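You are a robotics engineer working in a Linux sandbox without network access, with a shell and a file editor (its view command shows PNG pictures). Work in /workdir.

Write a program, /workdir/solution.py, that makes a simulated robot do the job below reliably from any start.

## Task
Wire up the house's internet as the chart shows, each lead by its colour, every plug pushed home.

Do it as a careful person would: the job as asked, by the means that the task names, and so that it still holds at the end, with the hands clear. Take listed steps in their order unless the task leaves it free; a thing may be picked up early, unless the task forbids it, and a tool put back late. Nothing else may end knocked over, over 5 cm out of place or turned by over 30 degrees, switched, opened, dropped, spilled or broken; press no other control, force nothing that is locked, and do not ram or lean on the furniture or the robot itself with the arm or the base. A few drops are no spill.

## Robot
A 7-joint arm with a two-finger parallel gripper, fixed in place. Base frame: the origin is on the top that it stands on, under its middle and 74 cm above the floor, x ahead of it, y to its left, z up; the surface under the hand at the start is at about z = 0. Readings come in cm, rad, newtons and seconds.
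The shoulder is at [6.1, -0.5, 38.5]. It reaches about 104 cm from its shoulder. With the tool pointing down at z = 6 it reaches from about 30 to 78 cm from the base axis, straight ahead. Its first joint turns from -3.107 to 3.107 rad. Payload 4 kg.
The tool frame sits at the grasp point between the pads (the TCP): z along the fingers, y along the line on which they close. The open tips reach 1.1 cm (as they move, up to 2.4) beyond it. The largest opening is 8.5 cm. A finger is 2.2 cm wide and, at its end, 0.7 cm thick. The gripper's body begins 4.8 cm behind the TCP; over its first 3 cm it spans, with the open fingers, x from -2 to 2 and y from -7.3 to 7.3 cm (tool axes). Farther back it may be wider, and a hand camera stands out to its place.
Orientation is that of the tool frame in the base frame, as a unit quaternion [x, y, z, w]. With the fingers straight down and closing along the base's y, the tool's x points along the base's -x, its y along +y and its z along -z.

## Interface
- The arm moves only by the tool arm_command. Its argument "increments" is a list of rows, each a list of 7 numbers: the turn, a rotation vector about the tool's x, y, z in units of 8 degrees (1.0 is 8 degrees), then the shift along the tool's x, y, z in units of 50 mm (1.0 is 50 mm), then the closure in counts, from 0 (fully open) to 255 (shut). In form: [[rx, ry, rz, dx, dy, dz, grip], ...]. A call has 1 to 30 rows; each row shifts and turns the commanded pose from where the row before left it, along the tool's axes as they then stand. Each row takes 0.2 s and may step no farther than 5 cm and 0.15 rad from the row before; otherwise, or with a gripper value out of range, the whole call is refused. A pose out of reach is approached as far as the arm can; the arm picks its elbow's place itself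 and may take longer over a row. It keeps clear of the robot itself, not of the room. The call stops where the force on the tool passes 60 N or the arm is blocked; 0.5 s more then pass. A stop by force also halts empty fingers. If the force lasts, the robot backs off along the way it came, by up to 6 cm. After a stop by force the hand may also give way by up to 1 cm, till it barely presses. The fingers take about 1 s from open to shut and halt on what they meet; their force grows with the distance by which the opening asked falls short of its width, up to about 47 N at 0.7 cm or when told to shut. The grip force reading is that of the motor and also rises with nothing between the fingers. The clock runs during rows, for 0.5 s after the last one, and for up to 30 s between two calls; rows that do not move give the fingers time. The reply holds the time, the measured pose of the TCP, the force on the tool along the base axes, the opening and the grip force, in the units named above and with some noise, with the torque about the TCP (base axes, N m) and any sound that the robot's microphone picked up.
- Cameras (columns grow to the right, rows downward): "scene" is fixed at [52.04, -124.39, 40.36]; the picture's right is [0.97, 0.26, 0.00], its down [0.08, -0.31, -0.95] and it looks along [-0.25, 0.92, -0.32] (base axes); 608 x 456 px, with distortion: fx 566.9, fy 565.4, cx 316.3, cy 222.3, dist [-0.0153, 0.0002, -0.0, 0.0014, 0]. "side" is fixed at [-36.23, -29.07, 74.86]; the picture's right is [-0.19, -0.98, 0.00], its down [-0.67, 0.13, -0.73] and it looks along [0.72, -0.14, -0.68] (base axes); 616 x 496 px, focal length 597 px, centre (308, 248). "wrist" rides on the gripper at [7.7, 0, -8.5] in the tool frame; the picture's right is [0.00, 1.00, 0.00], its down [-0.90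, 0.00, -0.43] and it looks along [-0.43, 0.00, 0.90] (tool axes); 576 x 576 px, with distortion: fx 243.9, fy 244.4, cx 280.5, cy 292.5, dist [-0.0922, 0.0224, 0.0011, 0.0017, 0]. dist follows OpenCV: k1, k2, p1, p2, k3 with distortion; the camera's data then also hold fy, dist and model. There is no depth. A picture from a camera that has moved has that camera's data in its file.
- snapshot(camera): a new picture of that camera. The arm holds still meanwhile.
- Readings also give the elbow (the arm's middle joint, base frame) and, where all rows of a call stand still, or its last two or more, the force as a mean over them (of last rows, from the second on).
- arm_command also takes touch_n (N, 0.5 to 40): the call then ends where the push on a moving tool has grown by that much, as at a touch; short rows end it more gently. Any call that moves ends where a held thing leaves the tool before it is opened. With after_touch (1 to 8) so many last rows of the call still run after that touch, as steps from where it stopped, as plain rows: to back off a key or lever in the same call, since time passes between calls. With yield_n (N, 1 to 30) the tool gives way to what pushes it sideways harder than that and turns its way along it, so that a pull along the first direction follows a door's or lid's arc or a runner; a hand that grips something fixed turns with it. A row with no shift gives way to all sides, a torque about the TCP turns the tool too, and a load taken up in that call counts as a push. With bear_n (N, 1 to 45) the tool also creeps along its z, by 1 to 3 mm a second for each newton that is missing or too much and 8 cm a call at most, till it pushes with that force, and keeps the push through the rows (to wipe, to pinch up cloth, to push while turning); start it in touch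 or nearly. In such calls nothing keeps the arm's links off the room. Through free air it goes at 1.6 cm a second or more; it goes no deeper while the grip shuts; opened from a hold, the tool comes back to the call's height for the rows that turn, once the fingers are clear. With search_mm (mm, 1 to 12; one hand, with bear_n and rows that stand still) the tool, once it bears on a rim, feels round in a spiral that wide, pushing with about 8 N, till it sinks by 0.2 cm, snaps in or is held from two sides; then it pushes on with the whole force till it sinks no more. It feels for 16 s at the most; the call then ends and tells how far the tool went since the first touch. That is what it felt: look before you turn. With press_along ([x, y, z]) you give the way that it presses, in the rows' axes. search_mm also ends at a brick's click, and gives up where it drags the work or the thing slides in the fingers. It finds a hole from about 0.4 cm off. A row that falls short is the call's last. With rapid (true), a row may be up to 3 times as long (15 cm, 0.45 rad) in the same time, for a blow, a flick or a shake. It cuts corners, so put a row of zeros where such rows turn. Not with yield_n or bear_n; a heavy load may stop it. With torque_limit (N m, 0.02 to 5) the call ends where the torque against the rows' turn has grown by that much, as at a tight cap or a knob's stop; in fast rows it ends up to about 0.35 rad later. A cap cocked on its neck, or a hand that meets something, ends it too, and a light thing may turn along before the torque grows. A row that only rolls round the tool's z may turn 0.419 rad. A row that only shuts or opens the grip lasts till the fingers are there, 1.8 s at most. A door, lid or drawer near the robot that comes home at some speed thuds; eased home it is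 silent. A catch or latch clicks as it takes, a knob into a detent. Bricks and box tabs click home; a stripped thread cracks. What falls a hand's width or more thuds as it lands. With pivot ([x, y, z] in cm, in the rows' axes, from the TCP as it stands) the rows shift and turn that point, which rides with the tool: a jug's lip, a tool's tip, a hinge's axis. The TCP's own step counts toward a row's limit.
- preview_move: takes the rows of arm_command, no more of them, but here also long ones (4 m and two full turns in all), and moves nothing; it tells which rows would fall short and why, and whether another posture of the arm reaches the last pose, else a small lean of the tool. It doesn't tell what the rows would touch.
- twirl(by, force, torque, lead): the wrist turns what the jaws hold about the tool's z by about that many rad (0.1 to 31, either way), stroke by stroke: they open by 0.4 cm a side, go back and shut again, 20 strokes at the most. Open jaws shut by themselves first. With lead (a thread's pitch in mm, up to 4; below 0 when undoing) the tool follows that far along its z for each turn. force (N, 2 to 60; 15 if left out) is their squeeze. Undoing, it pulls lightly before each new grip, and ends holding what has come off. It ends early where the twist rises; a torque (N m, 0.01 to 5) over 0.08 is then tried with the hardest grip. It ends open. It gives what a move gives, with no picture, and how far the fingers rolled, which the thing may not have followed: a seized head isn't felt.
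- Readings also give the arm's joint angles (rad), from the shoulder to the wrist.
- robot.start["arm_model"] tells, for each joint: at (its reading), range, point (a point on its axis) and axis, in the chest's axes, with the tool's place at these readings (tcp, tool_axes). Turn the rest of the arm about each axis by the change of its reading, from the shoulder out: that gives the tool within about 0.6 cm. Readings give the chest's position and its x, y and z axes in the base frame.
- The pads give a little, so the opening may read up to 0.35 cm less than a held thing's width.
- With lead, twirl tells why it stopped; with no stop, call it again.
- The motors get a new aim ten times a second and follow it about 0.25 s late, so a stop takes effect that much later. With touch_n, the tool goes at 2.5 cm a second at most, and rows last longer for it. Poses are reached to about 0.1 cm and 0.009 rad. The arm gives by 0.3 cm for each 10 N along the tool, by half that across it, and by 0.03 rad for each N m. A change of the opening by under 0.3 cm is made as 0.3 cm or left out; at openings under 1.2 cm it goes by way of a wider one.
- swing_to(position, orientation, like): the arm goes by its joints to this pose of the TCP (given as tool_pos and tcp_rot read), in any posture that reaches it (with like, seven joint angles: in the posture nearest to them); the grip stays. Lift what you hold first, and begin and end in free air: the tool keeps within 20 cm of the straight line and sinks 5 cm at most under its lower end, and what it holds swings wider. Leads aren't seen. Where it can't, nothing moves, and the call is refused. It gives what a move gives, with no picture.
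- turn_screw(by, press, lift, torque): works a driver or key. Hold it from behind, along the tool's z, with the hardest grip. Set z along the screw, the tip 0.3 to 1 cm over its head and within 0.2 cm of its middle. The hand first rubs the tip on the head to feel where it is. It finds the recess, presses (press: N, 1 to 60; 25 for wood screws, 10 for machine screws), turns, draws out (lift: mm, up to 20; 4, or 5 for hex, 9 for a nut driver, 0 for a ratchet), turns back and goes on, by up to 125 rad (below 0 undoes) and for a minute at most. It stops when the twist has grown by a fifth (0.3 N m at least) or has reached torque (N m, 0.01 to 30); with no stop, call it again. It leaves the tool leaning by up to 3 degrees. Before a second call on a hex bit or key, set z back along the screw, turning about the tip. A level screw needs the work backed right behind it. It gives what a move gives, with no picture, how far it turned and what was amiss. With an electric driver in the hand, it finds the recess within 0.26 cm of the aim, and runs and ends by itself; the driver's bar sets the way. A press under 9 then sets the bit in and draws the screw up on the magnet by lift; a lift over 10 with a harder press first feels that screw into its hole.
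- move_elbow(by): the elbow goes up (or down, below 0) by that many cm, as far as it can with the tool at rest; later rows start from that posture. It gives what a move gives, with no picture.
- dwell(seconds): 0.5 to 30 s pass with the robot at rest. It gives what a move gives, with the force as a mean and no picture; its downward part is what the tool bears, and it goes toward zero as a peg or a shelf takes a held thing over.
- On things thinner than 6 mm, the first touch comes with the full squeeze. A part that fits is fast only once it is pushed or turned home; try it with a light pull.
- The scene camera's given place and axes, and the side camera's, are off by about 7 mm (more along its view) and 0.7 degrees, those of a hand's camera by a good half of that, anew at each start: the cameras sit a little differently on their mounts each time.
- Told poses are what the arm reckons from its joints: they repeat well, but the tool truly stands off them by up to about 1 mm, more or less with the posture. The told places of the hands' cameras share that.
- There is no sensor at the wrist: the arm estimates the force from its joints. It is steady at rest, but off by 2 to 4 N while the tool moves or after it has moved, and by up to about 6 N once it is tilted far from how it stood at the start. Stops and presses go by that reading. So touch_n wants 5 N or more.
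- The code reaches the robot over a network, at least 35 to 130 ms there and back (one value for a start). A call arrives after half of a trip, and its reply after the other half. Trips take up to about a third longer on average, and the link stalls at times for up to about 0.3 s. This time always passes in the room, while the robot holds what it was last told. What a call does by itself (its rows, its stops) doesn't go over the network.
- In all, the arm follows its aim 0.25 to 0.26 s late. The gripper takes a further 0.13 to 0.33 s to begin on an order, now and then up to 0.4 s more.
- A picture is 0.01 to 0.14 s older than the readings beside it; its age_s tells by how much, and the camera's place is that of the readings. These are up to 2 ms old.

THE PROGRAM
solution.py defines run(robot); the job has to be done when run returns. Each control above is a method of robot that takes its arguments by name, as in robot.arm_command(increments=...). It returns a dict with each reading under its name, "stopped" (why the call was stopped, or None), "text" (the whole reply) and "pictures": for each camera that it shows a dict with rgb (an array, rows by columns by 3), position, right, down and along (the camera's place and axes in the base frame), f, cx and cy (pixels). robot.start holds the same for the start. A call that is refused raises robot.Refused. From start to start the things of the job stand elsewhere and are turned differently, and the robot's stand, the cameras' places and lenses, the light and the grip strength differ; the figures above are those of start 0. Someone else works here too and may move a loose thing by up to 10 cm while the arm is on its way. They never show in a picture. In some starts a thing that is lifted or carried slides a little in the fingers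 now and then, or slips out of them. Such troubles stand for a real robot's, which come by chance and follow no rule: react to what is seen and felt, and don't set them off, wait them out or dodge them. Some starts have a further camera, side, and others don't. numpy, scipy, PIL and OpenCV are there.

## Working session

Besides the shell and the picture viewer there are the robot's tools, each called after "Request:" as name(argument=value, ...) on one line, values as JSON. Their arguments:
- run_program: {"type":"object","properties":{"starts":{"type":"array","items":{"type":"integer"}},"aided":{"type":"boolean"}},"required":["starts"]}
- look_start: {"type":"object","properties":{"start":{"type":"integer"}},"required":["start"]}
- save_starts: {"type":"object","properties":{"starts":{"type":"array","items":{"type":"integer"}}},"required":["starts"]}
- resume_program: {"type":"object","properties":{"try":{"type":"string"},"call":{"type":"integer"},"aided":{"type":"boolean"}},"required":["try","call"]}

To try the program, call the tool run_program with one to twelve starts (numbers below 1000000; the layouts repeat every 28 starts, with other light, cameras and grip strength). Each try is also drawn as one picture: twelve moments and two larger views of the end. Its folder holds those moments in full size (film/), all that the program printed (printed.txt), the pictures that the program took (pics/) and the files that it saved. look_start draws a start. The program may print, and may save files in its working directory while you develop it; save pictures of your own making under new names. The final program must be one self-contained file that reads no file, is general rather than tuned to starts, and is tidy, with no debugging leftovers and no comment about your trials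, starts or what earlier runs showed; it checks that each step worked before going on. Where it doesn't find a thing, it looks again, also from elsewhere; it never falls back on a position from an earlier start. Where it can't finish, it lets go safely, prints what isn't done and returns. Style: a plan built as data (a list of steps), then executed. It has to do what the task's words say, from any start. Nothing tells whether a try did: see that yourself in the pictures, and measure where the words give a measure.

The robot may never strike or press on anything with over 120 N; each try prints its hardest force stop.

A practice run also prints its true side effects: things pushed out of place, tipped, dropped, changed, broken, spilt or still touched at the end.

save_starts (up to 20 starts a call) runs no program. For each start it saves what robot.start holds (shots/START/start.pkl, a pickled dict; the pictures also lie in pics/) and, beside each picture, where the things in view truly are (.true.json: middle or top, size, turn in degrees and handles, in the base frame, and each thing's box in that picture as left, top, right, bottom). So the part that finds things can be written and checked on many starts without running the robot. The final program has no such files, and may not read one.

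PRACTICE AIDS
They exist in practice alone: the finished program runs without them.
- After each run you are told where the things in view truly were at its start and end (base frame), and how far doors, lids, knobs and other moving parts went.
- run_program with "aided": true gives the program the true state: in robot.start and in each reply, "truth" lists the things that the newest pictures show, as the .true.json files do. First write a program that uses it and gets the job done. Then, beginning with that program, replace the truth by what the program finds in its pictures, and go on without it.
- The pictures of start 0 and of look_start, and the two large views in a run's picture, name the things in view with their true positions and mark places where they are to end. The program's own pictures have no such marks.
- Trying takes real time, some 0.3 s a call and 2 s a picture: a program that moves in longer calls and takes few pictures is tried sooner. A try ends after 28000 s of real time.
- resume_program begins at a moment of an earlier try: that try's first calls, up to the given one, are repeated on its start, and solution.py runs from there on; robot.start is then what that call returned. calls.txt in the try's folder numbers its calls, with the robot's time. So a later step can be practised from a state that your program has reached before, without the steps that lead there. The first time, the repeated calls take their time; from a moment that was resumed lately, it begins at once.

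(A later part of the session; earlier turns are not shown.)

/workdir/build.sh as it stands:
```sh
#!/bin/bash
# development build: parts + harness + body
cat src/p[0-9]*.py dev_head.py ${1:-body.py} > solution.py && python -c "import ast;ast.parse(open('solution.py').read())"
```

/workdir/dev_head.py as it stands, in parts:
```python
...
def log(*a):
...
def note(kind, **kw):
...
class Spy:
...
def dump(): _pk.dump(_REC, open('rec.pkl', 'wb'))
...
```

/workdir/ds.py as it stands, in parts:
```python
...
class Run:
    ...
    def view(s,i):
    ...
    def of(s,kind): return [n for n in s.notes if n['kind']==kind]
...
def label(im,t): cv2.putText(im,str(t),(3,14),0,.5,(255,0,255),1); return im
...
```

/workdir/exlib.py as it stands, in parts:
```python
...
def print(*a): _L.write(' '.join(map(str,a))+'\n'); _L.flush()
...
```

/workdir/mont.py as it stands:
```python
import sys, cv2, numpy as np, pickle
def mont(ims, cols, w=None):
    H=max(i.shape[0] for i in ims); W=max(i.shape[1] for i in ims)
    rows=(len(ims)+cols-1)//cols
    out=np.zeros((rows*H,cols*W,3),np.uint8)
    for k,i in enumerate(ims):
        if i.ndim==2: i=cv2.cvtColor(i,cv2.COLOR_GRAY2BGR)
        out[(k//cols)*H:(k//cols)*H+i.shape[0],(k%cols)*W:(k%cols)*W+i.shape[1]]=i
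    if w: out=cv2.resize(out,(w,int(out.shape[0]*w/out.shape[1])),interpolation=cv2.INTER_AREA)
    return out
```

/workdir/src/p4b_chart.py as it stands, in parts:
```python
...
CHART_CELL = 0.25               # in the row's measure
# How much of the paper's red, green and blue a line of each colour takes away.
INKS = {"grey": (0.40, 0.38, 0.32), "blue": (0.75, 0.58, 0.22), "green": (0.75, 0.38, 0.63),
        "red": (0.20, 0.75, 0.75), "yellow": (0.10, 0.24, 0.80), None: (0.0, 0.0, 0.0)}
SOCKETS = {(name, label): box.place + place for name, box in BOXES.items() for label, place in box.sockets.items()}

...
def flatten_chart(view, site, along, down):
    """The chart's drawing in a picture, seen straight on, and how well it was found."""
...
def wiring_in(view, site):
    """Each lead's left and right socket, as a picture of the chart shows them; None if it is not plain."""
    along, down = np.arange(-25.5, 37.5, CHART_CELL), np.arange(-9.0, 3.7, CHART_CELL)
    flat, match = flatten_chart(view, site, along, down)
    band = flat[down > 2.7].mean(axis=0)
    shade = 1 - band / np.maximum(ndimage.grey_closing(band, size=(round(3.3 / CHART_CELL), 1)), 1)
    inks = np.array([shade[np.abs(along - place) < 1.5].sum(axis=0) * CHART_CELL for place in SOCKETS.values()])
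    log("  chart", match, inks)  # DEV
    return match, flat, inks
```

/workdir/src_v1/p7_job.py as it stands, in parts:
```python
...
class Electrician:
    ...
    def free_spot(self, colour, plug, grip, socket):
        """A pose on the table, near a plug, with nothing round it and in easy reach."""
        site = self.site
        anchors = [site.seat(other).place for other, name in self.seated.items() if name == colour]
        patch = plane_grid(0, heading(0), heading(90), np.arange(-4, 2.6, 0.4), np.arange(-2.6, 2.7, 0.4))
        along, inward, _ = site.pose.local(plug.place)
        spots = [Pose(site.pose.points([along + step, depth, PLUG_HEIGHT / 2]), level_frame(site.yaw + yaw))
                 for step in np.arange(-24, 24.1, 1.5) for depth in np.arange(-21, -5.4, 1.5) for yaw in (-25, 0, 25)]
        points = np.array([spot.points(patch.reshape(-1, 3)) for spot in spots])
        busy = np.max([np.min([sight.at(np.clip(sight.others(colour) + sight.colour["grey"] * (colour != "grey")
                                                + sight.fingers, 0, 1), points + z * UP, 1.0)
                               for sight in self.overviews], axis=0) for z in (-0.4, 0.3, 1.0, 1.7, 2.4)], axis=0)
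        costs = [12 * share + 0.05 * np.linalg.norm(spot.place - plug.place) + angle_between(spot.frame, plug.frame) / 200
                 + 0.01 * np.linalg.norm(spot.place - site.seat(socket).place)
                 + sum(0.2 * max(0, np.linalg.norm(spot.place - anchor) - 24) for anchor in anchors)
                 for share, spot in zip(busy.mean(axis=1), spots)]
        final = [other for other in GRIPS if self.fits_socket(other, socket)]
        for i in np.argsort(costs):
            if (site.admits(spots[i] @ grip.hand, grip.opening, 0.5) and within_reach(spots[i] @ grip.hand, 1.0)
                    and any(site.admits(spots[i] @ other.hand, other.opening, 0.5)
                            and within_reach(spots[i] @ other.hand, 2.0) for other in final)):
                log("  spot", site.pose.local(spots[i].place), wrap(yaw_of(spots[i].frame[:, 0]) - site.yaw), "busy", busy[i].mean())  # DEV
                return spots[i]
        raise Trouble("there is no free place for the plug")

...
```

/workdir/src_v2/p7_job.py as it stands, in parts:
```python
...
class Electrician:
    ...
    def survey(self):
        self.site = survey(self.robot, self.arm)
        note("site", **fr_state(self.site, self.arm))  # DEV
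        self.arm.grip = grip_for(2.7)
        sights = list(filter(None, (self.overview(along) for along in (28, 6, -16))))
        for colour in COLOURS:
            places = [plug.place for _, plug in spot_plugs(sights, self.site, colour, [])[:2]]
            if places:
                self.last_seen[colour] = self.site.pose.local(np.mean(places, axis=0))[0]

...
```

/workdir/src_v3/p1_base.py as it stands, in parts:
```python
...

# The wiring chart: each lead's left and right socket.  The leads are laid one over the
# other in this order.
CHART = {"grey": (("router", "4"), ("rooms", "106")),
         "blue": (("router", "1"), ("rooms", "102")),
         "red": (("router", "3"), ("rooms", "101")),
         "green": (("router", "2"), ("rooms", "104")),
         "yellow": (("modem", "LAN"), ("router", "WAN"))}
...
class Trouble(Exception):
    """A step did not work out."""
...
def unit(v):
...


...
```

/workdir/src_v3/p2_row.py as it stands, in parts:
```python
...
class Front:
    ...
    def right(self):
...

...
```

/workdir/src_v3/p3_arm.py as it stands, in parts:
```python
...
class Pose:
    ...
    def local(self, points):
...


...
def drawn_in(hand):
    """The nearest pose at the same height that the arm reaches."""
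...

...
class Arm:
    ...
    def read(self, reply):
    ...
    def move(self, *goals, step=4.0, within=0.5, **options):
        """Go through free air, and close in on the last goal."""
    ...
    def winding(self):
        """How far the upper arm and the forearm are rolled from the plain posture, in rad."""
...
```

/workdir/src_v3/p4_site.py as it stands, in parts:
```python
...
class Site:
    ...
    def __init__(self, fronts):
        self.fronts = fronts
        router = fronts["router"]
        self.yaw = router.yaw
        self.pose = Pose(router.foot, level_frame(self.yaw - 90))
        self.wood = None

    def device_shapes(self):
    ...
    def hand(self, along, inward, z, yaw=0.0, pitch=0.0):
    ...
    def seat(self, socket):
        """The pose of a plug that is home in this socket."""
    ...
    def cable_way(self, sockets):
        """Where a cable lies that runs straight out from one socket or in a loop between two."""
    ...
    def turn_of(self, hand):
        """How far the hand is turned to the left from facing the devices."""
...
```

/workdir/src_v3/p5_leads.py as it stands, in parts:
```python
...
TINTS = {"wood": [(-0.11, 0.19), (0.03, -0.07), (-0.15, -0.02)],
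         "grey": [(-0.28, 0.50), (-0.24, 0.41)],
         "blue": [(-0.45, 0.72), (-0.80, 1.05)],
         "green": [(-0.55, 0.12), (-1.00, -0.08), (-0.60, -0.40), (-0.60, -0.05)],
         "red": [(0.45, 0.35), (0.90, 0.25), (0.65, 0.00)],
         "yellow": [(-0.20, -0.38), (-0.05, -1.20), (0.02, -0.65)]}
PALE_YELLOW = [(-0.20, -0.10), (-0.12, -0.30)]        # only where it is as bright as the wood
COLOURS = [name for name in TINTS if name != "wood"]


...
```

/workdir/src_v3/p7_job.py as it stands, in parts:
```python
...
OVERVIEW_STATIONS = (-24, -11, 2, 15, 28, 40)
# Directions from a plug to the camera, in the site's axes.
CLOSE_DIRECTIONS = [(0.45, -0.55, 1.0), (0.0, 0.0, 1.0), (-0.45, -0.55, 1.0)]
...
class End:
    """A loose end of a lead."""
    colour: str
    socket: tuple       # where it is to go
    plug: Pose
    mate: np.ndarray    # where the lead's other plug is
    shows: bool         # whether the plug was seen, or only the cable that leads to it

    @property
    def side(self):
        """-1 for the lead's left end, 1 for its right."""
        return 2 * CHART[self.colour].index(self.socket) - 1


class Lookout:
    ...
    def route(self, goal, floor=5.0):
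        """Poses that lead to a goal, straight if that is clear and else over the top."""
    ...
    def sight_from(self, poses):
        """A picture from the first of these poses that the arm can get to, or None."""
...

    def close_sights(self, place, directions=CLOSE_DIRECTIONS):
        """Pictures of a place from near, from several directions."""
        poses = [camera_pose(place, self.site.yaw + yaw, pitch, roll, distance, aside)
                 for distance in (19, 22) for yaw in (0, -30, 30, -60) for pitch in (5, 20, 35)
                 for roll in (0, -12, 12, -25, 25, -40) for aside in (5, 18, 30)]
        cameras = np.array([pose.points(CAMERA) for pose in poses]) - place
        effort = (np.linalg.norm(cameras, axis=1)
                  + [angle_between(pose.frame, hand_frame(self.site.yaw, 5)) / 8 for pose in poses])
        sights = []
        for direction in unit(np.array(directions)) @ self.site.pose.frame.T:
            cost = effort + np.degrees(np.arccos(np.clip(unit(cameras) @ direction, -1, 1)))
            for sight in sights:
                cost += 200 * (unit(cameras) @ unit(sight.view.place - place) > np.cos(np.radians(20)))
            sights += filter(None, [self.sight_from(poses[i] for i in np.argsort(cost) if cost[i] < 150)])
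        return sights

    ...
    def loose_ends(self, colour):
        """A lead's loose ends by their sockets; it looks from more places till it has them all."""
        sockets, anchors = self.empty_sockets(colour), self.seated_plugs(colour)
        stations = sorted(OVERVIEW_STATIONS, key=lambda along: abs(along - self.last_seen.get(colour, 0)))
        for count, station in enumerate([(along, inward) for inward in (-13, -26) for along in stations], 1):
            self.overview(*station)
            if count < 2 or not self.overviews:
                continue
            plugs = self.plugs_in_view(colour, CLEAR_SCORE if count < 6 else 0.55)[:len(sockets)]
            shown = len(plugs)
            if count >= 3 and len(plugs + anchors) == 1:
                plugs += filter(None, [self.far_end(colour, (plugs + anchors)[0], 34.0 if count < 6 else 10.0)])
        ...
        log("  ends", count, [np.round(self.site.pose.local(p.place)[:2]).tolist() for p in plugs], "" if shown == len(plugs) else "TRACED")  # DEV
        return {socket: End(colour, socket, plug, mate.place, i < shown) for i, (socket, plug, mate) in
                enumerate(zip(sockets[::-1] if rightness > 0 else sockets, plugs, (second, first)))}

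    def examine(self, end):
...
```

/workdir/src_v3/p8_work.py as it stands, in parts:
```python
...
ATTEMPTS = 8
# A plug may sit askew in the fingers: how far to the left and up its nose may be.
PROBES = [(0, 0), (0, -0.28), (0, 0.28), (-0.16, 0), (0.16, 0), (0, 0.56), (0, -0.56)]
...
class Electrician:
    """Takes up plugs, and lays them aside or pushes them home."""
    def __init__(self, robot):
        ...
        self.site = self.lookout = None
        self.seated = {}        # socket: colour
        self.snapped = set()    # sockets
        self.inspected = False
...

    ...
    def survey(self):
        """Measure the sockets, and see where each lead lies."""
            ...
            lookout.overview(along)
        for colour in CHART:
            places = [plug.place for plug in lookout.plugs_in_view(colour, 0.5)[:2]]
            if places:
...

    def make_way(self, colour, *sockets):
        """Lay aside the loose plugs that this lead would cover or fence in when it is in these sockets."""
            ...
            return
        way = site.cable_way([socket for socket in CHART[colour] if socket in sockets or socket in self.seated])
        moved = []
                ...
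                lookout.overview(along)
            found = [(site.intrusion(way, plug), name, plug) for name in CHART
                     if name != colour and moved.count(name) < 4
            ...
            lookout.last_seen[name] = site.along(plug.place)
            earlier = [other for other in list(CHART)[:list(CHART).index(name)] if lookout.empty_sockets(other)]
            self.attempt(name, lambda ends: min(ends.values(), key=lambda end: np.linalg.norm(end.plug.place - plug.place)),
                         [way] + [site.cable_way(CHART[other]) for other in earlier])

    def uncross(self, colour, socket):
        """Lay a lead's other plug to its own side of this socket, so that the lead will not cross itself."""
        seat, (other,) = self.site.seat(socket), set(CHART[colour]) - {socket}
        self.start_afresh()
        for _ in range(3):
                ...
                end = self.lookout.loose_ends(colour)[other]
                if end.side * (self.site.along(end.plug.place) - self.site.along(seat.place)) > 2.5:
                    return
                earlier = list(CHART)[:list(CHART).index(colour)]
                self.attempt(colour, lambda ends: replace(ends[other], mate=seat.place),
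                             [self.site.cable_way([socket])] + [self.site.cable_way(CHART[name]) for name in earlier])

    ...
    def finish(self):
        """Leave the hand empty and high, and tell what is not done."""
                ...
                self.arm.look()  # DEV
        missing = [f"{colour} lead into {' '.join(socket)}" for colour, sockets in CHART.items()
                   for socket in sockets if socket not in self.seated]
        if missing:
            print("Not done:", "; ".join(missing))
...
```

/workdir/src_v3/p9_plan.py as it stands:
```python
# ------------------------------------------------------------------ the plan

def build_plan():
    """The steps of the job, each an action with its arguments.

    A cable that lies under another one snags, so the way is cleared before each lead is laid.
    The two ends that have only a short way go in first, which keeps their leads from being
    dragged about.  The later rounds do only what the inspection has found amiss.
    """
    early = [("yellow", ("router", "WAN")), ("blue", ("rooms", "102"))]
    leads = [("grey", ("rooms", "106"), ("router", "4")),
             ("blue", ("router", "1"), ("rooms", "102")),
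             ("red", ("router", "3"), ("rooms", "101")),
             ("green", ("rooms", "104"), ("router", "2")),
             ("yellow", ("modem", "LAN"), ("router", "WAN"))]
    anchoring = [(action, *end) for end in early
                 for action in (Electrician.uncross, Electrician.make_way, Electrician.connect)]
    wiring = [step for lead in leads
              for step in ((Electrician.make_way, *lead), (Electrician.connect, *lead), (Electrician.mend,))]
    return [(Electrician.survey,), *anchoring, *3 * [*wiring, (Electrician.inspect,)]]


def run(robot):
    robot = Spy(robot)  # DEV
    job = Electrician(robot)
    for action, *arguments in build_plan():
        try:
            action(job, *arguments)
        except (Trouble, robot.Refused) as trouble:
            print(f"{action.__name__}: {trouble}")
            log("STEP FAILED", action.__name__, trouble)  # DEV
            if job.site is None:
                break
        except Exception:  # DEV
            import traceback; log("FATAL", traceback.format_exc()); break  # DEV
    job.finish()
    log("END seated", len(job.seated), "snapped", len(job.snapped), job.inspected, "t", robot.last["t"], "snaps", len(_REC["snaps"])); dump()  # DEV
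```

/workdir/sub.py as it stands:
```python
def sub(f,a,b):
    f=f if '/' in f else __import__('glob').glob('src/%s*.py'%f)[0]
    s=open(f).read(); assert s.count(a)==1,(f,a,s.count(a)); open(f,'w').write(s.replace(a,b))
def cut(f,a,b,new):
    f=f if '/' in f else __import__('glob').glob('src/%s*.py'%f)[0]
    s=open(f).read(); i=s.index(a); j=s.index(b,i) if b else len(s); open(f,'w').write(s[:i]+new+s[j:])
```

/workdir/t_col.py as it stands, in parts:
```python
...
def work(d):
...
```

View /workdir/tmp/a.png

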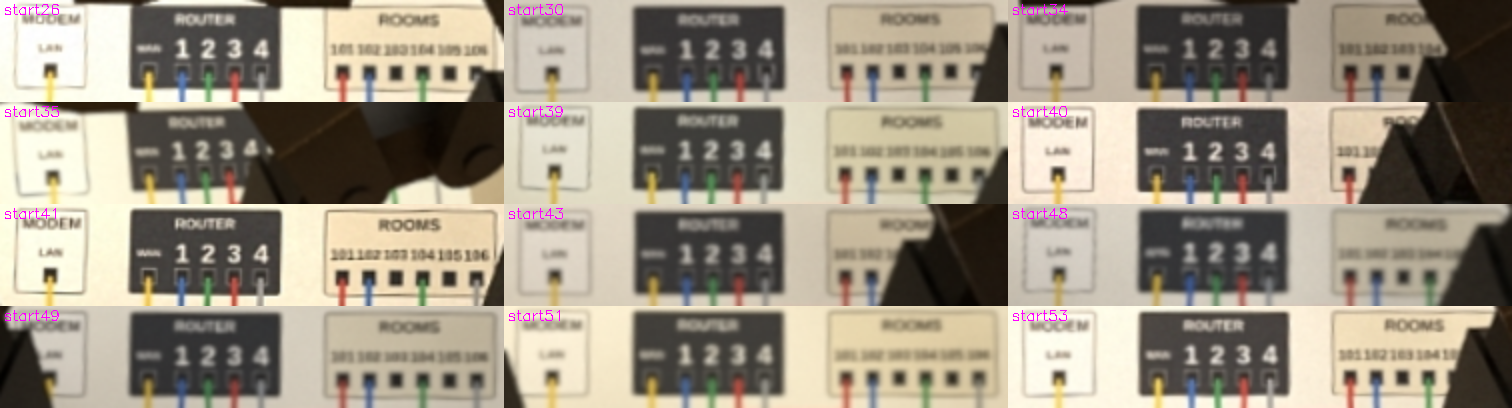

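```bash
cd /workdir && cat > /tmp/e6.py <<'EOF'
from sub import *
cut('p4b','# How much of the paper','SOCKETS = ','''# How much of the paper's red, green and blue a line of each colour takes away.
INKS = {"grey": (0.24, 0.23, 0.20), "blue": (0.45, 0.36, 0.20), "green": (0.45, 0.27, 0.42),
        "red": (0.16, 0.45, 0.47), "yellow": (0.05, 0.12, 0.47)}
''')
cut('p4b','    log("  chart"',None,'''    names = [list(INKS)[np.argmax(unit(np.array(list(INKS.values()))) @ ink)] if ink.sum() > 0.25 else None
             for ink in inks]
    wiring = {colour: tuple(socket for socket, name in zip(SOCKETS, names) if name == colour) for colour in INKS}
    log("  chart", match, " ".join("%s-%s" % (c[:4], "/".join(s[1] for s in w)) for c, w in wiring.items()))  # DEV
    note("chart", match=match, inks=inks)  # DEV
    return wiring if match > 0.5 and all(len(sockets) == 2 for sockets in wiring.values()) else None


''')
cut('p1','# The wiring chart:','# A plug','''# The leads are laid one over the other in this order.
COLOURS = ("grey", "blue", "red", "green", "yellow")

''')
sub('p5','''COLOURS = [name for name in TINTS if name != "wood"]
''','')
sub('p4_','''        self.wood = None
''','''        self.wood = None        # the table's tint and brightness
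        self.chart = {}         # colour: the lead's left and right socket
''')
sub('p7','''    shows: bool         # whether the plug was seen, or only the cable that leads to it

    @property
    def side(self):
        """-1 for the lead's left end, 1 for its right."""
        return 2 * CHART[self.colour].index(self.socket) - 1
''','''    shows: bool         # whether the plug was seen, or only the cable that leads to it
    side: int           # -1 for the lead's left end, 1 for its right
''')
sub('p7','for socket in CHART[colour] if','for socket in self.site.chart[colour] if')
sub('p7','''        return {socket: End(colour, socket, plug, mate.place, i < shown) for i, (socket, plug, mate) in
                enumerate(zip(sockets[::-1] if rightness > 0 else sockets, plugs, (second, first)))}
''','''        ends = zip(sockets[::-1] if rightness > 0 else sockets, plugs, (second, first))
        return {socket: End(colour, socket, plug, mate.place, i < shown, 2 * self.site.chart[colour].index(socket) - 1)
                for i, (socket, plug, mate) in enumerate(ends)}
''')
sub('p7','''    def close_sights(''','''    def read_chart(self):
        """The wiring that the chart shows; it looks from more places till two pictures agree."""
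        readings = []
        for along, inward, z in CHART_LOOKS:
            sight = self.sight_from(self.site.hand(along, inward - back, z, yaw, pitch)
                                    for pitch in (48, 40) for back in (0, 8) for yaw in (0, -20, 20))
            wiring = sight and wiring_in(sight.view, self.site)
            if wiring and wiring in readings:
                return wiring
            readings.append(wiring)
        raise Trouble("the chart could not be read")

    def close_sights(''')
sub('p7','''# Directions from a plug''','''CHART_LOOKS = [(along, inward, z) for inward, z in ((-2, 28), (-10, 31), (4, 26)) for along in (5, 11, -2, 18)]
# Directions from a plug''')
s=open('src/p8_work.py').read()
s=s.replace('''        for colour in CHART:
            places''','''        for colour in COLOURS:
            places''').replace('for socket in CHART[colour] if','for socket in site.chart[colour] if').replace('plug) for name in CHART','plug) for name in COLOURS')
s=s.replace('list(CHART)[:list(CHART).index(name)]','COLOURS[:COLOURS.index(name)]').replace('site.cable_way(CHART[other])','site.cable_way(site.chart[other])')
s=s.replace('''        seat, (other,) = self.site.seat(socket), set(CHART[colour]) - {socket}
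''','''        site = self.site
        seat, (other,) = site.seat(socket), set(site.chart[colour]) - {socket}
''').replace('''(self.site.along(end.plug.place) - self.site.along(seat.place)) > 2.5''','(site.along(end.plug.place) - site.along(seat.place)) > 2.5')
s=s.replace('''                earlier = list(CHART)[:list(CHART).index(colour)]
''','''                earlier = [site.chart[name] for name in COLOURS[:COLOURS.index(colour)]]
''').replace('[self.site.cable_way([socket])] + [self.site.cable_way(CHART[name]) for name in earlier])','[site.cable_way(sockets) for sockets in [[socket], *earlier]])')
s=s.replace('''        missing = [f"{colour} lead into {' '.join(socket)}" for colour, sockets in CHART.items()
                   for socket in sockets if socket not in self.seated]
        if missing:''','''        missing = [f"{colour} lead into {' '.join(socket)}" for colour, sockets in self.chart.items()
                   for socket in sockets if socket not in self.seated]
        if not self.chart:
            print("Not done: none of the five leads is plugged in.")
        elif missing:''')
s=s.replace('''        self.seated = {}        # socket: colour
        self.snapped''','''        self.chart = {}         # colour: the lead's left and right socket
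        self.seated = {}        # socket: colour
        self.snapped''')
s=s.replace('''    def make_way(''','''    def read_chart(self):
        self.chart = self.site.chart = self.lookout.read_chart()
        self.arm.move(*self.lookout.route(drawn_in(self.site.hand(5, -16, 28))), within=3.0)

    def make_way(''')
open('src/p8_work.py','w').write(s)
open('src/p9_plan.py','w').write('''# ------------------------------------------------------------------ the plan

PREPARATION = [(Electrician.survey,), (Electrician.read_chart,)]
RIGHT_END_FIRST = ("grey", "green")
ANCHORED = ("yellow", "blue")


def build_plan(chart):
    """The steps that wire up a chart, each an action with its arguments.

    The right ends of two leads go in first, which keeps these from being dragged about.  A cable
    that lies under another one snags, so the way is cleared before each lead is laid.  The later
    rounds do only what the inspection has found amiss.
    """
    anchoring = [(action, colour, chart[colour][1]) for colour in ANCHORED
                 for action in (Electrician.uncross, Electrician.make_way, Electrician.connect)]
    wiring = []
    for colour in COLOURS:
        sockets = chart[colour][::-1] if colour in RIGHT_END_FIRST else chart[colour]
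        wiring += [(Electrician.make_way, colour, *sockets), (Electrician.connect, colour, *sockets),
                   (Electrician.mend,)]
    return anchoring + 3 * [*wiring, (Electrician.inspect,)]


def perform(job, action, *arguments):
    """Carry out one step; False if it did not work."""
    try:
        action(job, *arguments)
    except (Trouble, job.robot.Refused) as trouble:
        print(f"{action.__name__}: {trouble}")
        log("STEP FAILED", action.__name__, trouble)  # DEV
        return False
    return True


def run(robot):
    robot = Spy(robot)  # DEV
    job = Electrician(robot)
    try:
        if all(perform(job, *step) for step in PREPARATION):
            for step in build_plan(job.chart):
                perform(job, *step)
    except Exception:  # DEV
        import traceback; log("FATAL", traceback.format_exc())  # DEV
    finally:
        job.finish()
        log("END seated", len(job.seated), "snapped", len(job.snapped), job.inspected, "t", robot.last["t"], "snaps", len(_REC["snaps"])); dump()  # DEV
''')
EOF
PYTHONPATH=. python /tmp/e6.py; grep -n "CHART\b" src/*.py; cat > body_c.py <<'EOF'
def run(robot):
    robot = Spy(robot); job = Electrician(robot)
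    job.survey()
    for k, (along, inward, z) in enumerate(CHART_LOOKS[:9]):
        sight = job.lookout.sight_from(job.site.hand(along, inward - back, z, yaw, pitch) for pitch in (48, 40) for back in (0, 8) for yaw in (0, -20, 20))
        log("look", k, job.site.pose.local(job.arm.pose.place).round(), round(job.site.turn_of(job.arm.pose)), job.arm.winding())
        sight and wiring_in(sight.view, job.site)
    job.read_chart(); log("END", robot.last["t"]); dump()
EOF
./build.sh && python names.py; ./build.sh body_c.py; ls src/p[0-9]*
```

```text
unused globals: ['run', '_tm']
long lines: 10
src/p1_base.py
src/p2_row.py
src/p3_arm.py
src/p4_site.py
src/p4b_chart.py
src/p5_leads.py
src/p6_grips.py
src/p7_job.py
src/p8_work.py
src/p9_plan.py
```

Request:
run_program(starts=[504,505,507,509,511,513,516,518,519,521,523,526], aided=true)

```text
start 504: the program ran to its end; ended at 87 s after 71 calls; force stops 0; side effects: none; picture: runs/029_start504/film.png
truly, at the start (base frame, cm): yellow lead middle [18.8, -32.9, 0.4]; yellow plug middle [24.4, -21.6, 0.7], turned -43.0 degrees; yellow plug middle [30.0, -27.3, 0.7], turned -45.0 degrees; blue lead middle [41.8, -57.8, 0.4]; blue plug middle [41.3, -45.6, 0.7], turned -12.0 degrees; blue plug middle [49.2, -47.3, 0.7], turned -12.0 degrees; green lead middle [13.0, -29.9, 0.5]; green plug middle [20.3, -19.6, 0.7], turned -54.0 degrees; green plug middle [25.0, -26.1, 0.7], turned -53.0 degrees; red lead middle [45.7, -69.9, 0.4]; red plug middle [47.8, -57.5, 0.7], turned -28.0 degrees; red plug middle [54.9, -61.3, 0.7], turned -28.0 degrees; grey lead middle [28.3, -40.7, 0.4]; grey plug middle [34.8, -29.9, 0.7], turned -50.0 degrees; grey plug middle [40.0, -36.0, 0.7], turned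 -50.0 degrees
truly, at the end (base frame, cm): yellow lead middle [18.8, -32.9, 0.4]; yellow plug middle [24.4, -21.6, 0.7], turned -43.0 degrees; yellow plug middle [30.0, -27.3, 0.7], turned -45.0 degrees; blue lead middle [41.8, -57.8, 0.4]; blue plug middle [41.3, -45.6, 0.7], turned -12.0 degrees; blue plug middle [49.2, -47.3, 0.7], turned -12.0 degrees; green lead middle [13.0, -29.9, 0.5]; green plug middle [20.3, -19.6, 0.7], turned -54.0 degrees; green plug middle [25.0, -26.1, 0.7], turned -53.0 degrees; red lead middle [45.7, -69.9, 0.4]; red plug middle [47.8, -57.5, 0.7], turned -28.0 degrees; red plug middle [54.9, -61.3, 0.7], turned -28.0 degrees; grey lead middle [28.3, -40.7, 0.4]; grey plug middle [34.8, -29.9, 0.7], turned -50.0 degrees; grey plug middle [40.0, -36.0, 0.7], turned -50.0 degrees; wiring chart middle [61.5, -17.1, 13.3], turned -52.0 degrees

start 505: the program ran to its end; ended at 89 s after 71 calls; force stops 0; side effects: none; picture: runs/029_start505/film.png
truly, at the start (base frame, cm): yellow lead middle [22.9, -35.5, 0.5]; yellow plug middle [25.9, -23.5, 0.8], turned -32.0 degrees; yellow plug middle [33.7, -28.1, 0.7], turned -40.0 degrees; blue lead middle [41.3, -60.5, 0.6]; blue plug middle [45.7, -48.2, 0.7], turned -37.0 degrees; blue plug middle [51.3, -53.7, 0.8], turned -35.0 degrees; green lead middle [16.5, -30.9, 0.5]; green plug middle [16.0, -17.9, 0.7], turned -14.0 degrees; green plug middle [23.5, -21.0, 0.7], turned -15.0 degrees; red lead middle [46.1, -69.0, 0.6]; red plug middle [55.0, -60.0, 0.7], turned -61.0 degrees; red plug middle [58.1, -66.4, 0.7], turned -58.0 degrees; grey lead middle [30.9, -49.7, 0.4]; grey plug middle [36.7, -38.5, 0.7], turned -46.0 degrees; grey plug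 middle [42.2, -44.2, 0.7], turned -46.0 degrees
truly, at the end (base frame, cm): yellow lead middle [22.9, -35.5, 0.5]; yellow plug middle [25.9, -23.5, 0.8], turned -32.0 degrees; yellow plug middle [33.7, -28.1, 0.7], turned -40.0 degrees; blue lead middle [41.3, -60.5, 0.6]; blue plug middle [45.7, -48.2, 0.7], turned -37.0 degrees; blue plug middle [51.3, -53.7, 0.8], turned -35.0 degrees; green lead middle [16.5, -30.9, 0.5]; green plug middle [16.0, -17.9, 0.7], turned -14.0 degrees; green plug middle [23.5, -21.0, 0.7], turned -15.0 degrees; red lead middle [46.1, -69.0, 0.6]; red plug middle [55.0, -60.0, 0.7], turned -61.0 degrees; red plug middle [58.1, -66.4, 0.7], turned -58.0 degrees; grey lead middle [30.9, -49.7, 0.4]; grey plug middle [36.7, -38.5, 0.7], turned -46.0 degrees; grey plug middle [42.2, -44.2, 0.7], turned -46.0 degrees; wiring chart middle [60.6, -16.0, 13.3], turned -36.0 degrees

start 507: the program ran to its end; ended at 86 s after 67 calls; force stops 0; side effects: none; picture: runs/029_start507/film.png
truly, at the start (base frame, cm): yellow lead middle [6.3, -48.4, 0.4]; yellow plug middle [20.2, -48.0, 0.7], turned -102.0 degrees; yellow plug middle [14.7, -56.9, 0.8], turned -108.0 degrees; blue lead middle [34.8, -61.9, 0.4]; blue plug middle [44.4, -53.7, 0.7], turned -68.0 degrees; blue plug middle [47.4, -61.2, 0.7], turned -68.0 degrees; green lead middle [11.4, -39.9, 0.4]; green plug middle [12.9, -27.4, 0.7], turned -25.0 degrees; green plug middle [20.2, -30.9, 0.7], turned -25.0 degrees; red lead middle [48.4, -75.6, 0.4]; red plug middle [55.9, -65.4, 0.7], turned -55.0 degrees; red plug middle [60.5, -72.0, 0.7], turned -55.0 degrees; grey lead middle [23.6, -55.7, 0.4]; grey plug middle [32.8, -47.0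, 0.7], turned -64.0 degrees; grey plug middle [36.0, -54.3, 0.7], turned -66.0 degrees; wiring chart middle [66.6, -34.7, 13.3], turned -45.0 degrees
truly, at the end (base frame, cm): yellow lead middle [6.3, -48.4, 0.4]; yellow plug middle [20.2, -48.0, 0.7], turned -102.0 degrees; yellow plug middle [14.7, -56.9, 0.8], turned -108.0 degrees; blue lead middle [34.8, -61.9, 0.4]; blue plug middle [44.4, -53.7, 0.7], turned -68.0 degrees; blue plug middle [47.4, -61.2, 0.7], turned -68.0 degrees; green lead middle [11.4, -39.9, 0.4]; green plug middle [12.9, -27.4, 0.7], turned -25.0 degrees; green plug middle [20.2, -30.9, 0.7], turned -25.0 degrees; red lead middle [48.4, -75.6, 0.4]; red plug middle [55.9, -65.4, 0.7], turned -55.0 degrees; red plug middle [60.5, -72.0, 0.7], turned -55.0 degrees; grey lead middle [23.6, -55.7, 0.4]; grey plug middle [32.8, -47.0, 0.7], turned -64.0 degrees; grey plug middle [36.0, -54.3, 0.7], turned -66.0 degrees

start 509: the program ran to its end; ended at 91 s after 71 calls; force stops 0; side effects: none; picture: runs/029_start509/film.png
truly, at the start (base frame, cm): yellow lead middle [26.0, -45.6, 0.5]; yellow plug middle [31.4, -34.2, 0.7], turned -44.0 degrees; yellow plug middle [37.2, -39.8, 0.7], turned -44.0 degrees; blue lead middle [36.7, -57.4, 0.4]; blue plug middle [45.4, -48.2, 0.7], turned -62.0 degrees; blue plug middle [49.1, -55.3, 0.7], turned -62.0 degrees; green lead middle [3.7, -32.1, 0.4]; green plug middle [13.8, -24.7, 0.7], turned -72.0 degrees; green plug middle [16.3, -32.3, 0.7], turned -72.0 degrees; red lead middle [45.5, -69.2, 0.4]; red plug middle [53.6, -59.6, 0.7], turned -59.0 degrees; red plug middle [57.8, -66.4, 0.7], turned -59.0 degrees; grey lead middle [27.1, -48.1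, 0.4]; grey plug middle [33.5, -37.3, 0.7], turned -49.0 degrees; grey plug middle [38.7, -43.3, 0.7], turned -49.0 degrees
truly, at the end (base frame, cm): yellow lead middle [26.0, -45.6, 0.5]; yellow plug middle [31.4, -34.2, 0.7], turned -44.0 degrees; yellow plug middle [37.2, -39.8, 0.7], turned -44.0 degrees; blue lead middle [36.7, -57.4, 0.4]; blue plug middle [45.4, -48.2, 0.7], turned -62.0 degrees; blue plug middle [49.1, -55.3, 0.7], turned -62.0 degrees; green lead middle [3.7, -32.1, 0.4]; green plug middle [13.8, -24.7, 0.7], turned -72.0 degrees; green plug middle [16.3, -32.3, 0.7], turned -72.0 degrees; red lead middle [45.5, -69.2, 0.4]; red plug middle [53.6, -59.6, 0.7], turned -59.0 degrees; red plug middle [57.8, -66.4, 0.7], turned -59.0 degrees; grey lead middle [27.1, -48.1, 0.4]; grey plug middle [33.5, -37.3, 0.7], turned -49.0 degrees; grey plug middle [38.7, -43.3, 0.7], turned -49.0 degrees; wiring chart middle [62.8, -26.8, 13.3], turned -39.0 degrees

start 511: the program ran to its end; ended at 88 s after 71 calls; force stops 0; side effects: none; picture: runs/029_start511/film.png
truly, at the start (base frame, cm): yellow lead middle [13.7, -35.0, 0.4]; yellow plug middle [19.4, -23.8, 0.7], turned -45.0 degrees; yellow plug middle [25.0, -29.4, 0.7], turned -45.0 degrees; blue lead middle [33.7, -56.1, 0.4]; blue plug middle [38.5, -44.1, 0.7], turned -39.0 degrees; blue plug middle [44.1, -49.7, 0.7], turned -37.0 degrees; green lead middle [1.4, -24.6, 0.4]; green plug middle [10.6, -16.0, 0.7], turned -65.0 degrees; green plug middle [13.9, -23.3, 0.7], turned -65.0 degrees; red lead middle [33.7, -63.6, 0.5]; red plug middle [38.4, -51.2, 0.7], turned -38.0 degrees; red plug middle [44.6, -58.1, 0.7], turned -40.0 degrees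; grey lead middle [18.4, -45.8, 0.4]; grey plug middle [26.7, -36.3, 0.7], turned -60.0 degrees; grey plug middle [30.7, -43.3, 0.7], turned -60.0 degrees
truly, at the end (base frame, cm): yellow lead middle [13.7, -35.0, 0.4]; yellow plug middle [19.4, -23.8, 0.7], turned -45.0 degrees; yellow plug middle [25.0, -29.4, 0.7], turned -45.0 degrees; blue lead middle [33.7, -56.1, 0.4]; blue plug middle [38.5, -44.1, 0.7], turned -39.0 degrees; blue plug middle [44.1, -49.7, 0.7], turned -37.0 degrees; green lead middle [1.4, -24.6, 0.4]; green plug middle [10.6, -16.0, 0.7], turned -65.0 degrees; green plug middle [13.9, -23.3, 0.7], turned -65.0 degrees; red lead middle [33.7, -63.6, 0.5]; red plug middle [38.4, -51.2, 0.7], turned -38.0 degrees; red plug middle [44.6, -58.1, 0.7], turned -40.0 degrees; grey lead middle [18.4, -45.8, 0.4]; grey plug middle [26.7, -36.3, 0.7], turned -60.0 degrees; grey plug middle [30.7, -43.3, 0.7], turned -60.0 degrees; wiring chart middle [62.1, -27.7, 13.3], turned -48.0 degrees

start 513: the program ran to its end; ended at 85 s after 69 calls; force stops 0; side effects: none; picture: runs/029_start513/film.png
truly, at the start (base frame, cm): yellow lead middle [39.7, -24.7, 0.4]; yellow plug middle [36.6, -12.5, 0.7], turned -4.0 degrees; yellow plug middle [44.6, -13.1, 0.7], turned -3.0 degrees; blue lead middle [55.1, -26.2, 0.4]; blue plug middle [55.3, -14.0, 0.7], turned -18.0 degrees; blue plug middle [61.4, -15.5, 0.7], turned -15.0 degrees; green lead middle [25.5, -18.5, 0.4]; green plug middle [23.6, -6.0, 0.7], turned -10.0 degrees; green plug middle [31.5, -7.4, 0.7], turned -10.0 degrees; red lead middle [75.4, -22.6, 0.4]; red plug middle [70.9, -10.8, 0.7], turned 3.0 degrees; red plug middle [78.9, -10.4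, 0.7], turned 3.0 degrees; grey lead middle [42.8, -22.8, 0.5]; grey plug middle [41.3, -10.2, 0.7], turned -12.0 degrees; grey plug middle [49.0, -12.1, 0.7], turned -10.0 degrees
truly, at the end (base frame, cm): yellow lead middle [39.7, -24.7, 0.4]; yellow plug middle [36.6, -12.5, 0.7], turned -4.0 degrees; yellow plug middle [44.6, -13.1, 0.7], turned -3.0 degrees; blue lead middle [55.1, -26.2, 0.4]; blue plug middle [55.3, -14.0, 0.7], turned -18.0 degrees; blue plug middle [61.4, -15.5, 0.7], turned -15.0 degrees; green lead middle [25.5, -18.5, 0.4]; green plug middle [23.6, -6.0, 0.7], turned -10.0 degrees; green plug middle [31.5, -7.4, 0.7], turned -10.0 degrees; red lead middle [75.4, -22.6, 0.4]; red plug middle [70.9, -10.8, 0.7], turned 3.0 degrees; red plug middle [78.9, -10.4, 0.7], turned 3.0 degrees; grey lead middle [42.8, -22.8, 0.5]; grey plug middle [41.3, -10.2, 0.7], turned -12.0 degrees; grey plug middle [49.0, -12.1, 0.7], turned -10.0 degrees; wiring chart middle [35.3, 18.9, 13.3], turned -7.0 degrees

start 516: the program ran to its end; ended at 88 s after 71 calls; force stops 0; side effects: none; picture: runs/029_start516/film.png
truly, at the start (base frame, cm): yellow lead middle [43.9, -31.8, 0.5]; yellow plug middle [37.2, -20.9, 0.7], turned 16.0 degrees; yellow plug middle [44.9, -19.5, 0.7], turned 15.0 degrees; blue lead middle [64.3, -26.2, 0.4]; blue plug middle [56.1, -16.6, 0.7], turned 22.0 degrees; blue plug middle [63.6, -13.6, 0.7], turned 22.0 degrees; green lead middle [17.0, -30.2, 0.4]; green plug middle [15.8, -17.7, 0.7], turned -13.0 degrees; green plug middle [23.6, -19.4, 0.7], turned -13.0 degrees; red lead middle [75.3, -26.8, 0.4]; red plug middle [68.5, -16.1, 0.7], turned 14.0 degrees; red plug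 middle [76.3, -14.2, 0.7], turned 14.0 degrees; grey lead middle [45.7, -24.2, 0.4]; grey plug middle [40.4, -12.7, 0.7], turned 6.0 degrees; grey plug middle [48.5, -12.1, 0.7], turned 7.0 degrees
truly, at the end (base frame, cm): yellow lead middle [43.9, -31.8, 0.5]; yellow plug middle [37.2, -20.9, 0.7], turned 16.0 degrees; yellow plug middle [44.9, -19.5, 0.7], turned 15.0 degrees; blue lead middle [64.3, -26.2, 0.4]; blue plug middle [56.1, -16.6, 0.7], turned 22.0 degrees; blue plug middle [63.6, -13.6, 0.7], turned 22.0 degrees; green lead middle [17.0, -30.2, 0.4]; green plug middle [15.8, -17.7, 0.7], turned -13.0 degrees; green plug middle [23.6, -19.4, 0.7], turned -13.0 degrees; red lead middle [75.3, -26.8, 0.4]; red plug middle [68.5, -16.1, 0.7], turned 14.0 degrees; red plug middle [76.3, -14.2, 0.7], turned 14.0 degrees; grey lead middle [45.7, -24.2, 0.4]; grey plug middle [40.4, -12.7, 0.7], turned 6.0 degrees; grey plug middle [48.5, -12.1, 0.7], turned 7.0 degrees

start 518: the program ran to its end; ended at 84 s after 71 calls; force stops 0; side effects: none; picture: runs/029_start518/film.png
truly, at the start (base frame, cm): yellow lead middle [19.8, -46.1, 0.6]; yellow plug middle [24.9, -34.6, 0.7], turned -43.0 degrees; yellow plug middle [30.9, -39.9, 0.7], turned -42.0 degrees; blue lead middle [19.3, -58.3, 0.4]; blue plug middle [26.1, -47.6, 0.7], turned -50.0 degrees; blue plug middle [31.1, -53.8, 0.7], turned -51.0 degrees; green lead middle [5.8, -32.2, 0.4]; green plug middle [8.0, -19.8, 0.7], turned -29.0 degrees; green plug middle [15.0, -23.7, 0.7], turned -29.0 degrees; red lead middle [39.0, -68.3, 0.4]; red plug middle [47.0, -58.5, 0.7], turned -58.0 degrees; red plug middle [51.3, -65.3, 0.7], turned -58.0 degrees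; grey lead middle [22.8, -48.5, 0.5]; grey plug middle [28.3, -37.3, 0.7], turned -44.0 degrees; grey plug middle [34.1, -42.8, 0.7], turned -44.0 degrees
truly, at the end (base frame, cm): yellow lead middle [19.8, -46.1, 0.6]; yellow plug middle [24.9, -34.6, 0.7], turned -43.0 degrees; yellow plug middle [30.9, -39.9, 0.7], turned -42.0 degrees; blue lead middle [19.3, -58.3, 0.4]; blue plug middle [26.1, -47.6, 0.7], turned -50.0 degrees; blue plug middle [31.1, -53.8, 0.7], turned -51.0 degrees; green lead middle [5.8, -32.2, 0.4]; green plug middle [8.0, -19.8, 0.7], turned -29.0 degrees; green plug middle [15.0, -23.7, 0.7], turned -29.0 degrees; red lead middle [39.0, -68.3, 0.4]; red plug middle [47.0, -58.5, 0.7], turned -58.0 degrees; red plug middle [51.3, -65.3, 0.7], turned -58.0 degrees; grey lead middle [22.8, -48.5, 0.5]; grey plug middle [28.3, -37.3, 0.7], turned -44.0 degrees; grey plug middle [34.1, -42.8, 0.7], turned -44.0 degrees; wiring chart middle [45.9, -15.4, 13.3], turned -47.0 degrees

start 519: the program ran to its end; ended at 98 s after 71 calls; force stops 0; side effects: none; picture: runs/029_start519/film.png
truly, at the start (base frame, cm): yellow lead middle [38.5, -7.1, 0.4]; yellow plug middle [31.3, 3.3, 0.7], turned 17.0 degrees; yellow plug middle [38.9, 5.6, 0.7], turned 17.0 degrees; blue lead middle [71.7, 6.3, 0.3]; blue plug middle [60.7, 12.9, 0.7], turned 42.0 degrees; blue plug middle [67.1, 17.9, 0.7], turned 38.0 degrees; green lead middle [48.1, -17.0, 0.3]; green plug middle [40.1, -7.8, 0.7], turned 22.0 degrees; green plug middle [47.1, -4.1, 0.7], turned 21.0 degrees; red lead middle [76.8, 17.9, 0.4]; red plug middle [67.8, 26.7, 0.7], turned 27.0 degrees; red plug middle [74.9, 30.3, 0.7], turned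 27.0 degrees; grey lead middle [58.6, 4.7, 0.4]; grey plug middle [46.8, 9.8, 0.7], turned 48.0 degrees; grey plug middle [52.6, 15.4, 0.7], turned 51.0 degrees
truly, at the end (base frame, cm): yellow lead middle [38.5, -7.1, 0.4]; yellow plug middle [31.3, 3.3, 0.7], turned 17.0 degrees; yellow plug middle [38.9, 5.6, 0.7], turned 17.0 degrees; blue lead middle [71.7, 6.3, 0.3]; blue plug middle [60.7, 12.9, 0.7], turned 42.0 degrees; blue plug middle [67.1, 17.9, 0.7], turned 38.0 degrees; green lead middle [48.1, -17.0, 0.3]; green plug middle [40.1, -7.8, 0.7], turned 22.0 degrees; green plug middle [47.1, -4.1, 0.7], turned 21.0 degrees; red lead middle [76.8, 17.9, 0.4]; red plug middle [67.8, 26.7, 0.7], turned 27.0 degrees; red plug middle [74.9, 30.3, 0.7], turned 27.0 degrees; grey lead middle [58.6, 4.7, 0.4]; grey plug middle [46.8, 9.8, 0.7], turned 48.0 degrees; grey plug middle [52.6, 15.4, 0.7], turned 51.0 degrees

start 521: the program ran to its end; ended at 93 s after 71 calls; force stops 0; side effects: none; picture: runs/029_start521/film.png
truly, at the start (base frame, cm): yellow lead middle [21.3, -52.0, 0.5]; yellow plug middle [26.6, -40.3, 0.7], turned -42.0 degrees; yellow plug middle [32.4, -46.1, 0.7], turned -44.0 degrees; blue lead middle [35.5, -63.1, 0.4]; blue plug middle [40.8, -51.7, 0.7], turned -44.0 degrees; blue plug middle [46.6, -57.2, 0.7], turned -44.0 degrees; green lead middle [11.3, -29.7, 0.4]; green plug middle [13.8, -17.4, 0.7], turned -30.0 degrees; green plug middle [20.8, -21.4, 0.7], turned -30.0 degrees; red lead middle [38.7, -74.9, 0.3]; red plug middle [43.0, -63.1, 0.7], turned -38.0 degrees; red plug middle [49.3, -68.0, 0.7], turned -39.0 degrees; grey lead middle [29.3, -48.2, 0.4]; grey plug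 middle [34.3, -36.7, 0.7], turned -42.0 degrees; grey plug middle [40.3, -42.0, 0.7], turned -42.0 degrees; wiring chart middle [58.2, -21.6, 13.3], turned -42.0 degrees
truly, at the end (base frame, cm): yellow lead middle [21.3, -52.0, 0.5]; yellow plug middle [26.6, -40.3, 0.7], turned -42.0 degrees; yellow plug middle [32.4, -46.1, 0.7], turned -44.0 degrees; blue lead middle [35.5, -63.1, 0.4]; blue plug middle [40.8, -51.7, 0.7], turned -44.0 degrees; blue plug middle [46.6, -57.2, 0.7], turned -44.0 degrees; green lead middle [11.3, -29.7, 0.4]; green plug middle [13.8, -17.4, 0.7], turned -30.0 degrees; green plug middle [20.8, -21.4, 0.7], turned -30.0 degrees; red lead middle [38.7, -74.9, 0.3]; red plug middle [43.0, -63.1, 0.7], turned -38.0 degrees; red plug middle [49.3, -68.0, 0.7], turned -39.0 degrees; grey lead middle [29.3, -48.2, 0.4]; grey plug middle [34.3, -36.7, 0.7], turned -42.0 degrees; grey plug middle [40.3, -42.0, 0.7], turned -42.0 degrees; wiring chart middle [58.2, -21.6, 13.3], turned -42.0 degrees

start 523: the program ran to its end; ended at 82 s after 67 calls; force stops 0; side effects: none; picture: runs/029_start523/film.png
truly, at the start (base frame, cm): yellow lead middle [7.6, -39.5, 0.5]; yellow plug middle [17.4, -32.6, 0.7], turned -77.0 degrees; yellow plug middle [20.7, -39.4, 0.7], turned -73.0 degrees; blue lead middle [32.9, -64.5, 0.4]; blue plug middle [36.5, -52.4, 0.7], turned -35.0 degrees; blue plug middle [43.0, -57.0, 0.7], turned -35.0 degrees; green lead middle [4.2, -32.0, 0.5]; green plug middle [10.3, -20.8, 0.7], turned -44.0 degrees; green plug middle [13.6, -25.3, 0.7], turned -33.0 degrees; red lead middle [38.6, -74.3, 0.4]; red plug middle [37.2, -61.8, 0.7], turned -11.0 degrees; red plug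 middle [45.0, -63.4, 0.7], turned -12.0 degrees; grey lead middle [26.9, -53.4, 0.4]; grey plug middle [27.7, -40.9, 0.7], turned -22.0 degrees; grey plug middle [35.1, -43.9, 0.7], turned -22.0 degrees
truly, at the end (base frame, cm): yellow lead middle [7.6, -39.5, 0.5]; yellow plug middle [17.4, -32.6, 0.7], turned -77.0 degrees; yellow plug middle [20.7, -39.4, 0.7], turned -73.0 degrees; blue lead middle [32.9, -64.5, 0.4]; blue plug middle [36.5, -52.4, 0.7], turned -35.0 degrees; blue plug middle [43.0, -57.0, 0.7], turned -35.0 degrees; green lead middle [4.2, -32.0, 0.5]; green plug middle [10.3, -20.8, 0.7], turned -44.0 degrees; green plug middle [13.6, -25.3, 0.7], turned -33.0 degrees; red lead middle [38.6, -74.3, 0.4]; red plug middle [37.2, -61.8, 0.7], turned -11.0 degrees; red plug middle [45.0, -63.4, 0.7], turned -12.0 degrees; grey lead middle [26.9, -53.4, 0.4]; grey plug middle [27.7, -40.9, 0.7], turned -22.0 degrees; grey plug middle [35.1, -43.9, 0.7], turned -22.0 degrees; wiring chart middle [45.8, -17.1, 13.3], turned -39.0 degrees

start 526: the program ran to its end; ended at 86 s after 71 calls; force stops 0; side effects: none; picture: runs/029_start526/film.png
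truly, at the start (base frame, cm): yellow lead middle [18.0, -42.0, 0.4]; yellow plug middle [24.7, -31.4, 0.7], turned -51.0 degrees; yellow plug middle [29.8, -37.5, 0.7], turned -51.0 degrees; blue lead middle [20.7, -56.1, 0.4]; blue plug middle [30.7, -48.1, 0.8], turned -68.0 degrees; blue plug middle [32.9, -55.4, 0.7], turned -68.0 degrees; green lead middle [8.4, -46.0, 0.4]; green plug middle [12.6, -34.9, 0.7], turned -43.0 degrees; green plug middle [19.2, -38.5, 0.7], turned -40.0 degrees; red lead middle [43.0, -69.9, 0.4]; red plug middle [48.5, -58.5, 0.7], turned -44.0 degrees; red plug middle [54.2, -64.1, 0.7], turned -44.0 degrees; grey lead middle [28.4, -49.8, 0.4]; grey plug middle [35.4, -39.3, 0.7], turned -52.0 degrees; grey plug middle [40.3, -45.6, 0.7], turned -52.0 degrees
truly, at the end (base frame, cm): yellow lead middle [18.0, -42.0, 0.4]; yellow plug middle [24.7, -31.4, 0.7], turned -51.0 degrees; yellow plug middle [29.8, -37.5, 0.7], turned -51.0 degrees; blue lead middle [20.7, -56.1, 0.4]; blue plug middle [30.7, -48.1, 0.8], turned -68.0 degrees; blue plug middle [32.9, -55.4, 0.7], turned -68.0 degrees; green lead middle [8.4, -46.0, 0.4]; green plug middle [12.6, -34.9, 0.7], turned -43.0 degrees; green plug middle [19.2, -38.5, 0.7], turned -40.0 degrees; red lead middle [43.0, -69.9, 0.4]; red plug middle [48.5, -58.5, 0.7], turned -44.0 degrees; red plug middle [54.2, -64.1, 0.7], turned -44.0 degrees; grey lead middle [28.4, -49.8, 0.4]; grey plug middle [35.4, -39.3, 0.7], turned -52.0 degrees; grey plug middle [40.3, -45.6, 0.7], turned -52.0 degrees; wiring chart middle [63.9, -29.0, 13.3], turned -36.0 degrees
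```

```bash
cd /workdir && ./build.sh; cat runs/029_*/log.txt | grep chart | sed 's/chart [0-9.]* //' | sort | uniq -c; cat > t_a.py <<'EOF'
from ds import *
M=[];I=[]
for d in sorted(glob.glob('runs/029_*')):
    r=Run(d); c=r.of('chart'); M+=[x['match'] for x in c]; I+=[x['inks'] for x in c]
    print(d[9:],len(c),np.round(min(x['match'] for x in c),2),end='; ')
I=np.array(I); P=unit(np.array(list(INKS.values())))
print()
print('sum min',I.sum(2).min(0).round(2),'max',I.sum(2).max(0).round(2))
A=np.sort(np.degrees(np.arccos(np.clip(unit(I+1e-6)@P.T,-1,1))),axis=2); print('best',A[...,0].max(0).round(1),'margin',(A[...,1]-A[...,0]).min(0).round(1))
EOF
python t_a.py; grep -h "^look" runs/029_*/log.txt | awk '{print $NF}' | sort -n | tail -3; grep -h -v -e ^look -e chart -e END runs/029_*/log.txt | cut -c1-100 | sed 's/\[[0-9]* /[/' | sort | uniq -c | sort -rn | head
```

```text
      1   grey- blue-1/102 gree-2/4/104/106 red-3/101 yell-LAN/WAN
      1   grey-106 blue-1/102 gree-2/104 red-3/4/101 yell-LAN/WAN
      1   grey-4 blue-1/102 gree-2/104 red-3/101/106 yell-LAN/WAN
    128   grey-4/106 blue-1/102 gree-2/104 red-3/101 yell-LAN/WAN
      1   grey-LAN/4/106 blue-1/102 gree-2/104 red-3/101 yell-WAN
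start504 11 0.56; start505 11 0.53; start507 11 0.59; start509 11 0.57; start511 11 0.57; start513 11 0.57; start516 11 0.61; start518 11 0.59; start519 11 0.59; start521 11 0.54; start523 11 0.59; start526 11 0.54; 
sum min [0.47 0.46 0.8  0.85 0.84 0.37 0.77 0.76 0.   0.85 0.   0.45] max [9.   0.84 1.42 1.41 1.45 0.92 1.5  1.31 0.09 1.36 0.14 0.87]
best [12.3 12.2  4.7  8.   8.2 12.2  8.1  5.8 47.3  8.  38.7 13.3] margin [ 7.4 19.3  3.4  8.5 14.3  0.7 13.6  3.4  0.   6.8  0.1  0.2]
0.88
0.91
0.92
```

```bash
cd /workdir && cat > t_a.py <<'EOF'
from ds import *
ims=[]; P=unit(np.array(list(INKS.values())))
along, down = np.arange(-25.5, 37.5, CHART_CELL), np.arange(-9.0, 3.7, CHART_CELL)
good=[4,4,1,2,3,0,3,1,-1,2,-1,0]
for d in sorted(glob.glob('runs/029_*')):
    r=Run(d)
    for k,c in enumerate(r.of('chart')):
        I=c['inks']; n=np.where(I.sum(1)>.25,np.argmax(I@P.T,1),-1)
        if (n!=good).any() or c['match']<0.54:
            v=r.view(c['snap']-1); flat,m=flatten_chart(v,r.site,along,down); print(d[9:],k,round(m,2),I[n!=good].round(2).tolist())
            ims.append(label(np.vstack([cv2.resize(flat[:,:,::-1].astype(np.uint8),None,fx=2,fy=2),v.rgb[100:400,36:540,::-1]]),d[9:]+' %d'%k))
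cv2.imwrite('tmp/a.png',mont(ims[:6],3))
EOF
python t_a.py
```

```text
start505 2 0.54 []
start505 9 0.54 []
start505 10 0.53 []
start516 0 0.62 [[0.12999999523162842, 0.2199999988079071, 0.20000000298023224]]
start519 1 0.6 [[0.14000000059604645, 0.20000000298023224, 0.20000000298023224]]
start521 8 0.54 []
start523 3 0.6 [[0.10999999940395355, 0.10999999940395355, 0.15000000596046448], [0.12999999523162842, 0.14000000059604645, 0.18000000715255737]]
start523 7 0.59 [[3.0, 3.0, 3.0]]
start526 8 0.54 []
```

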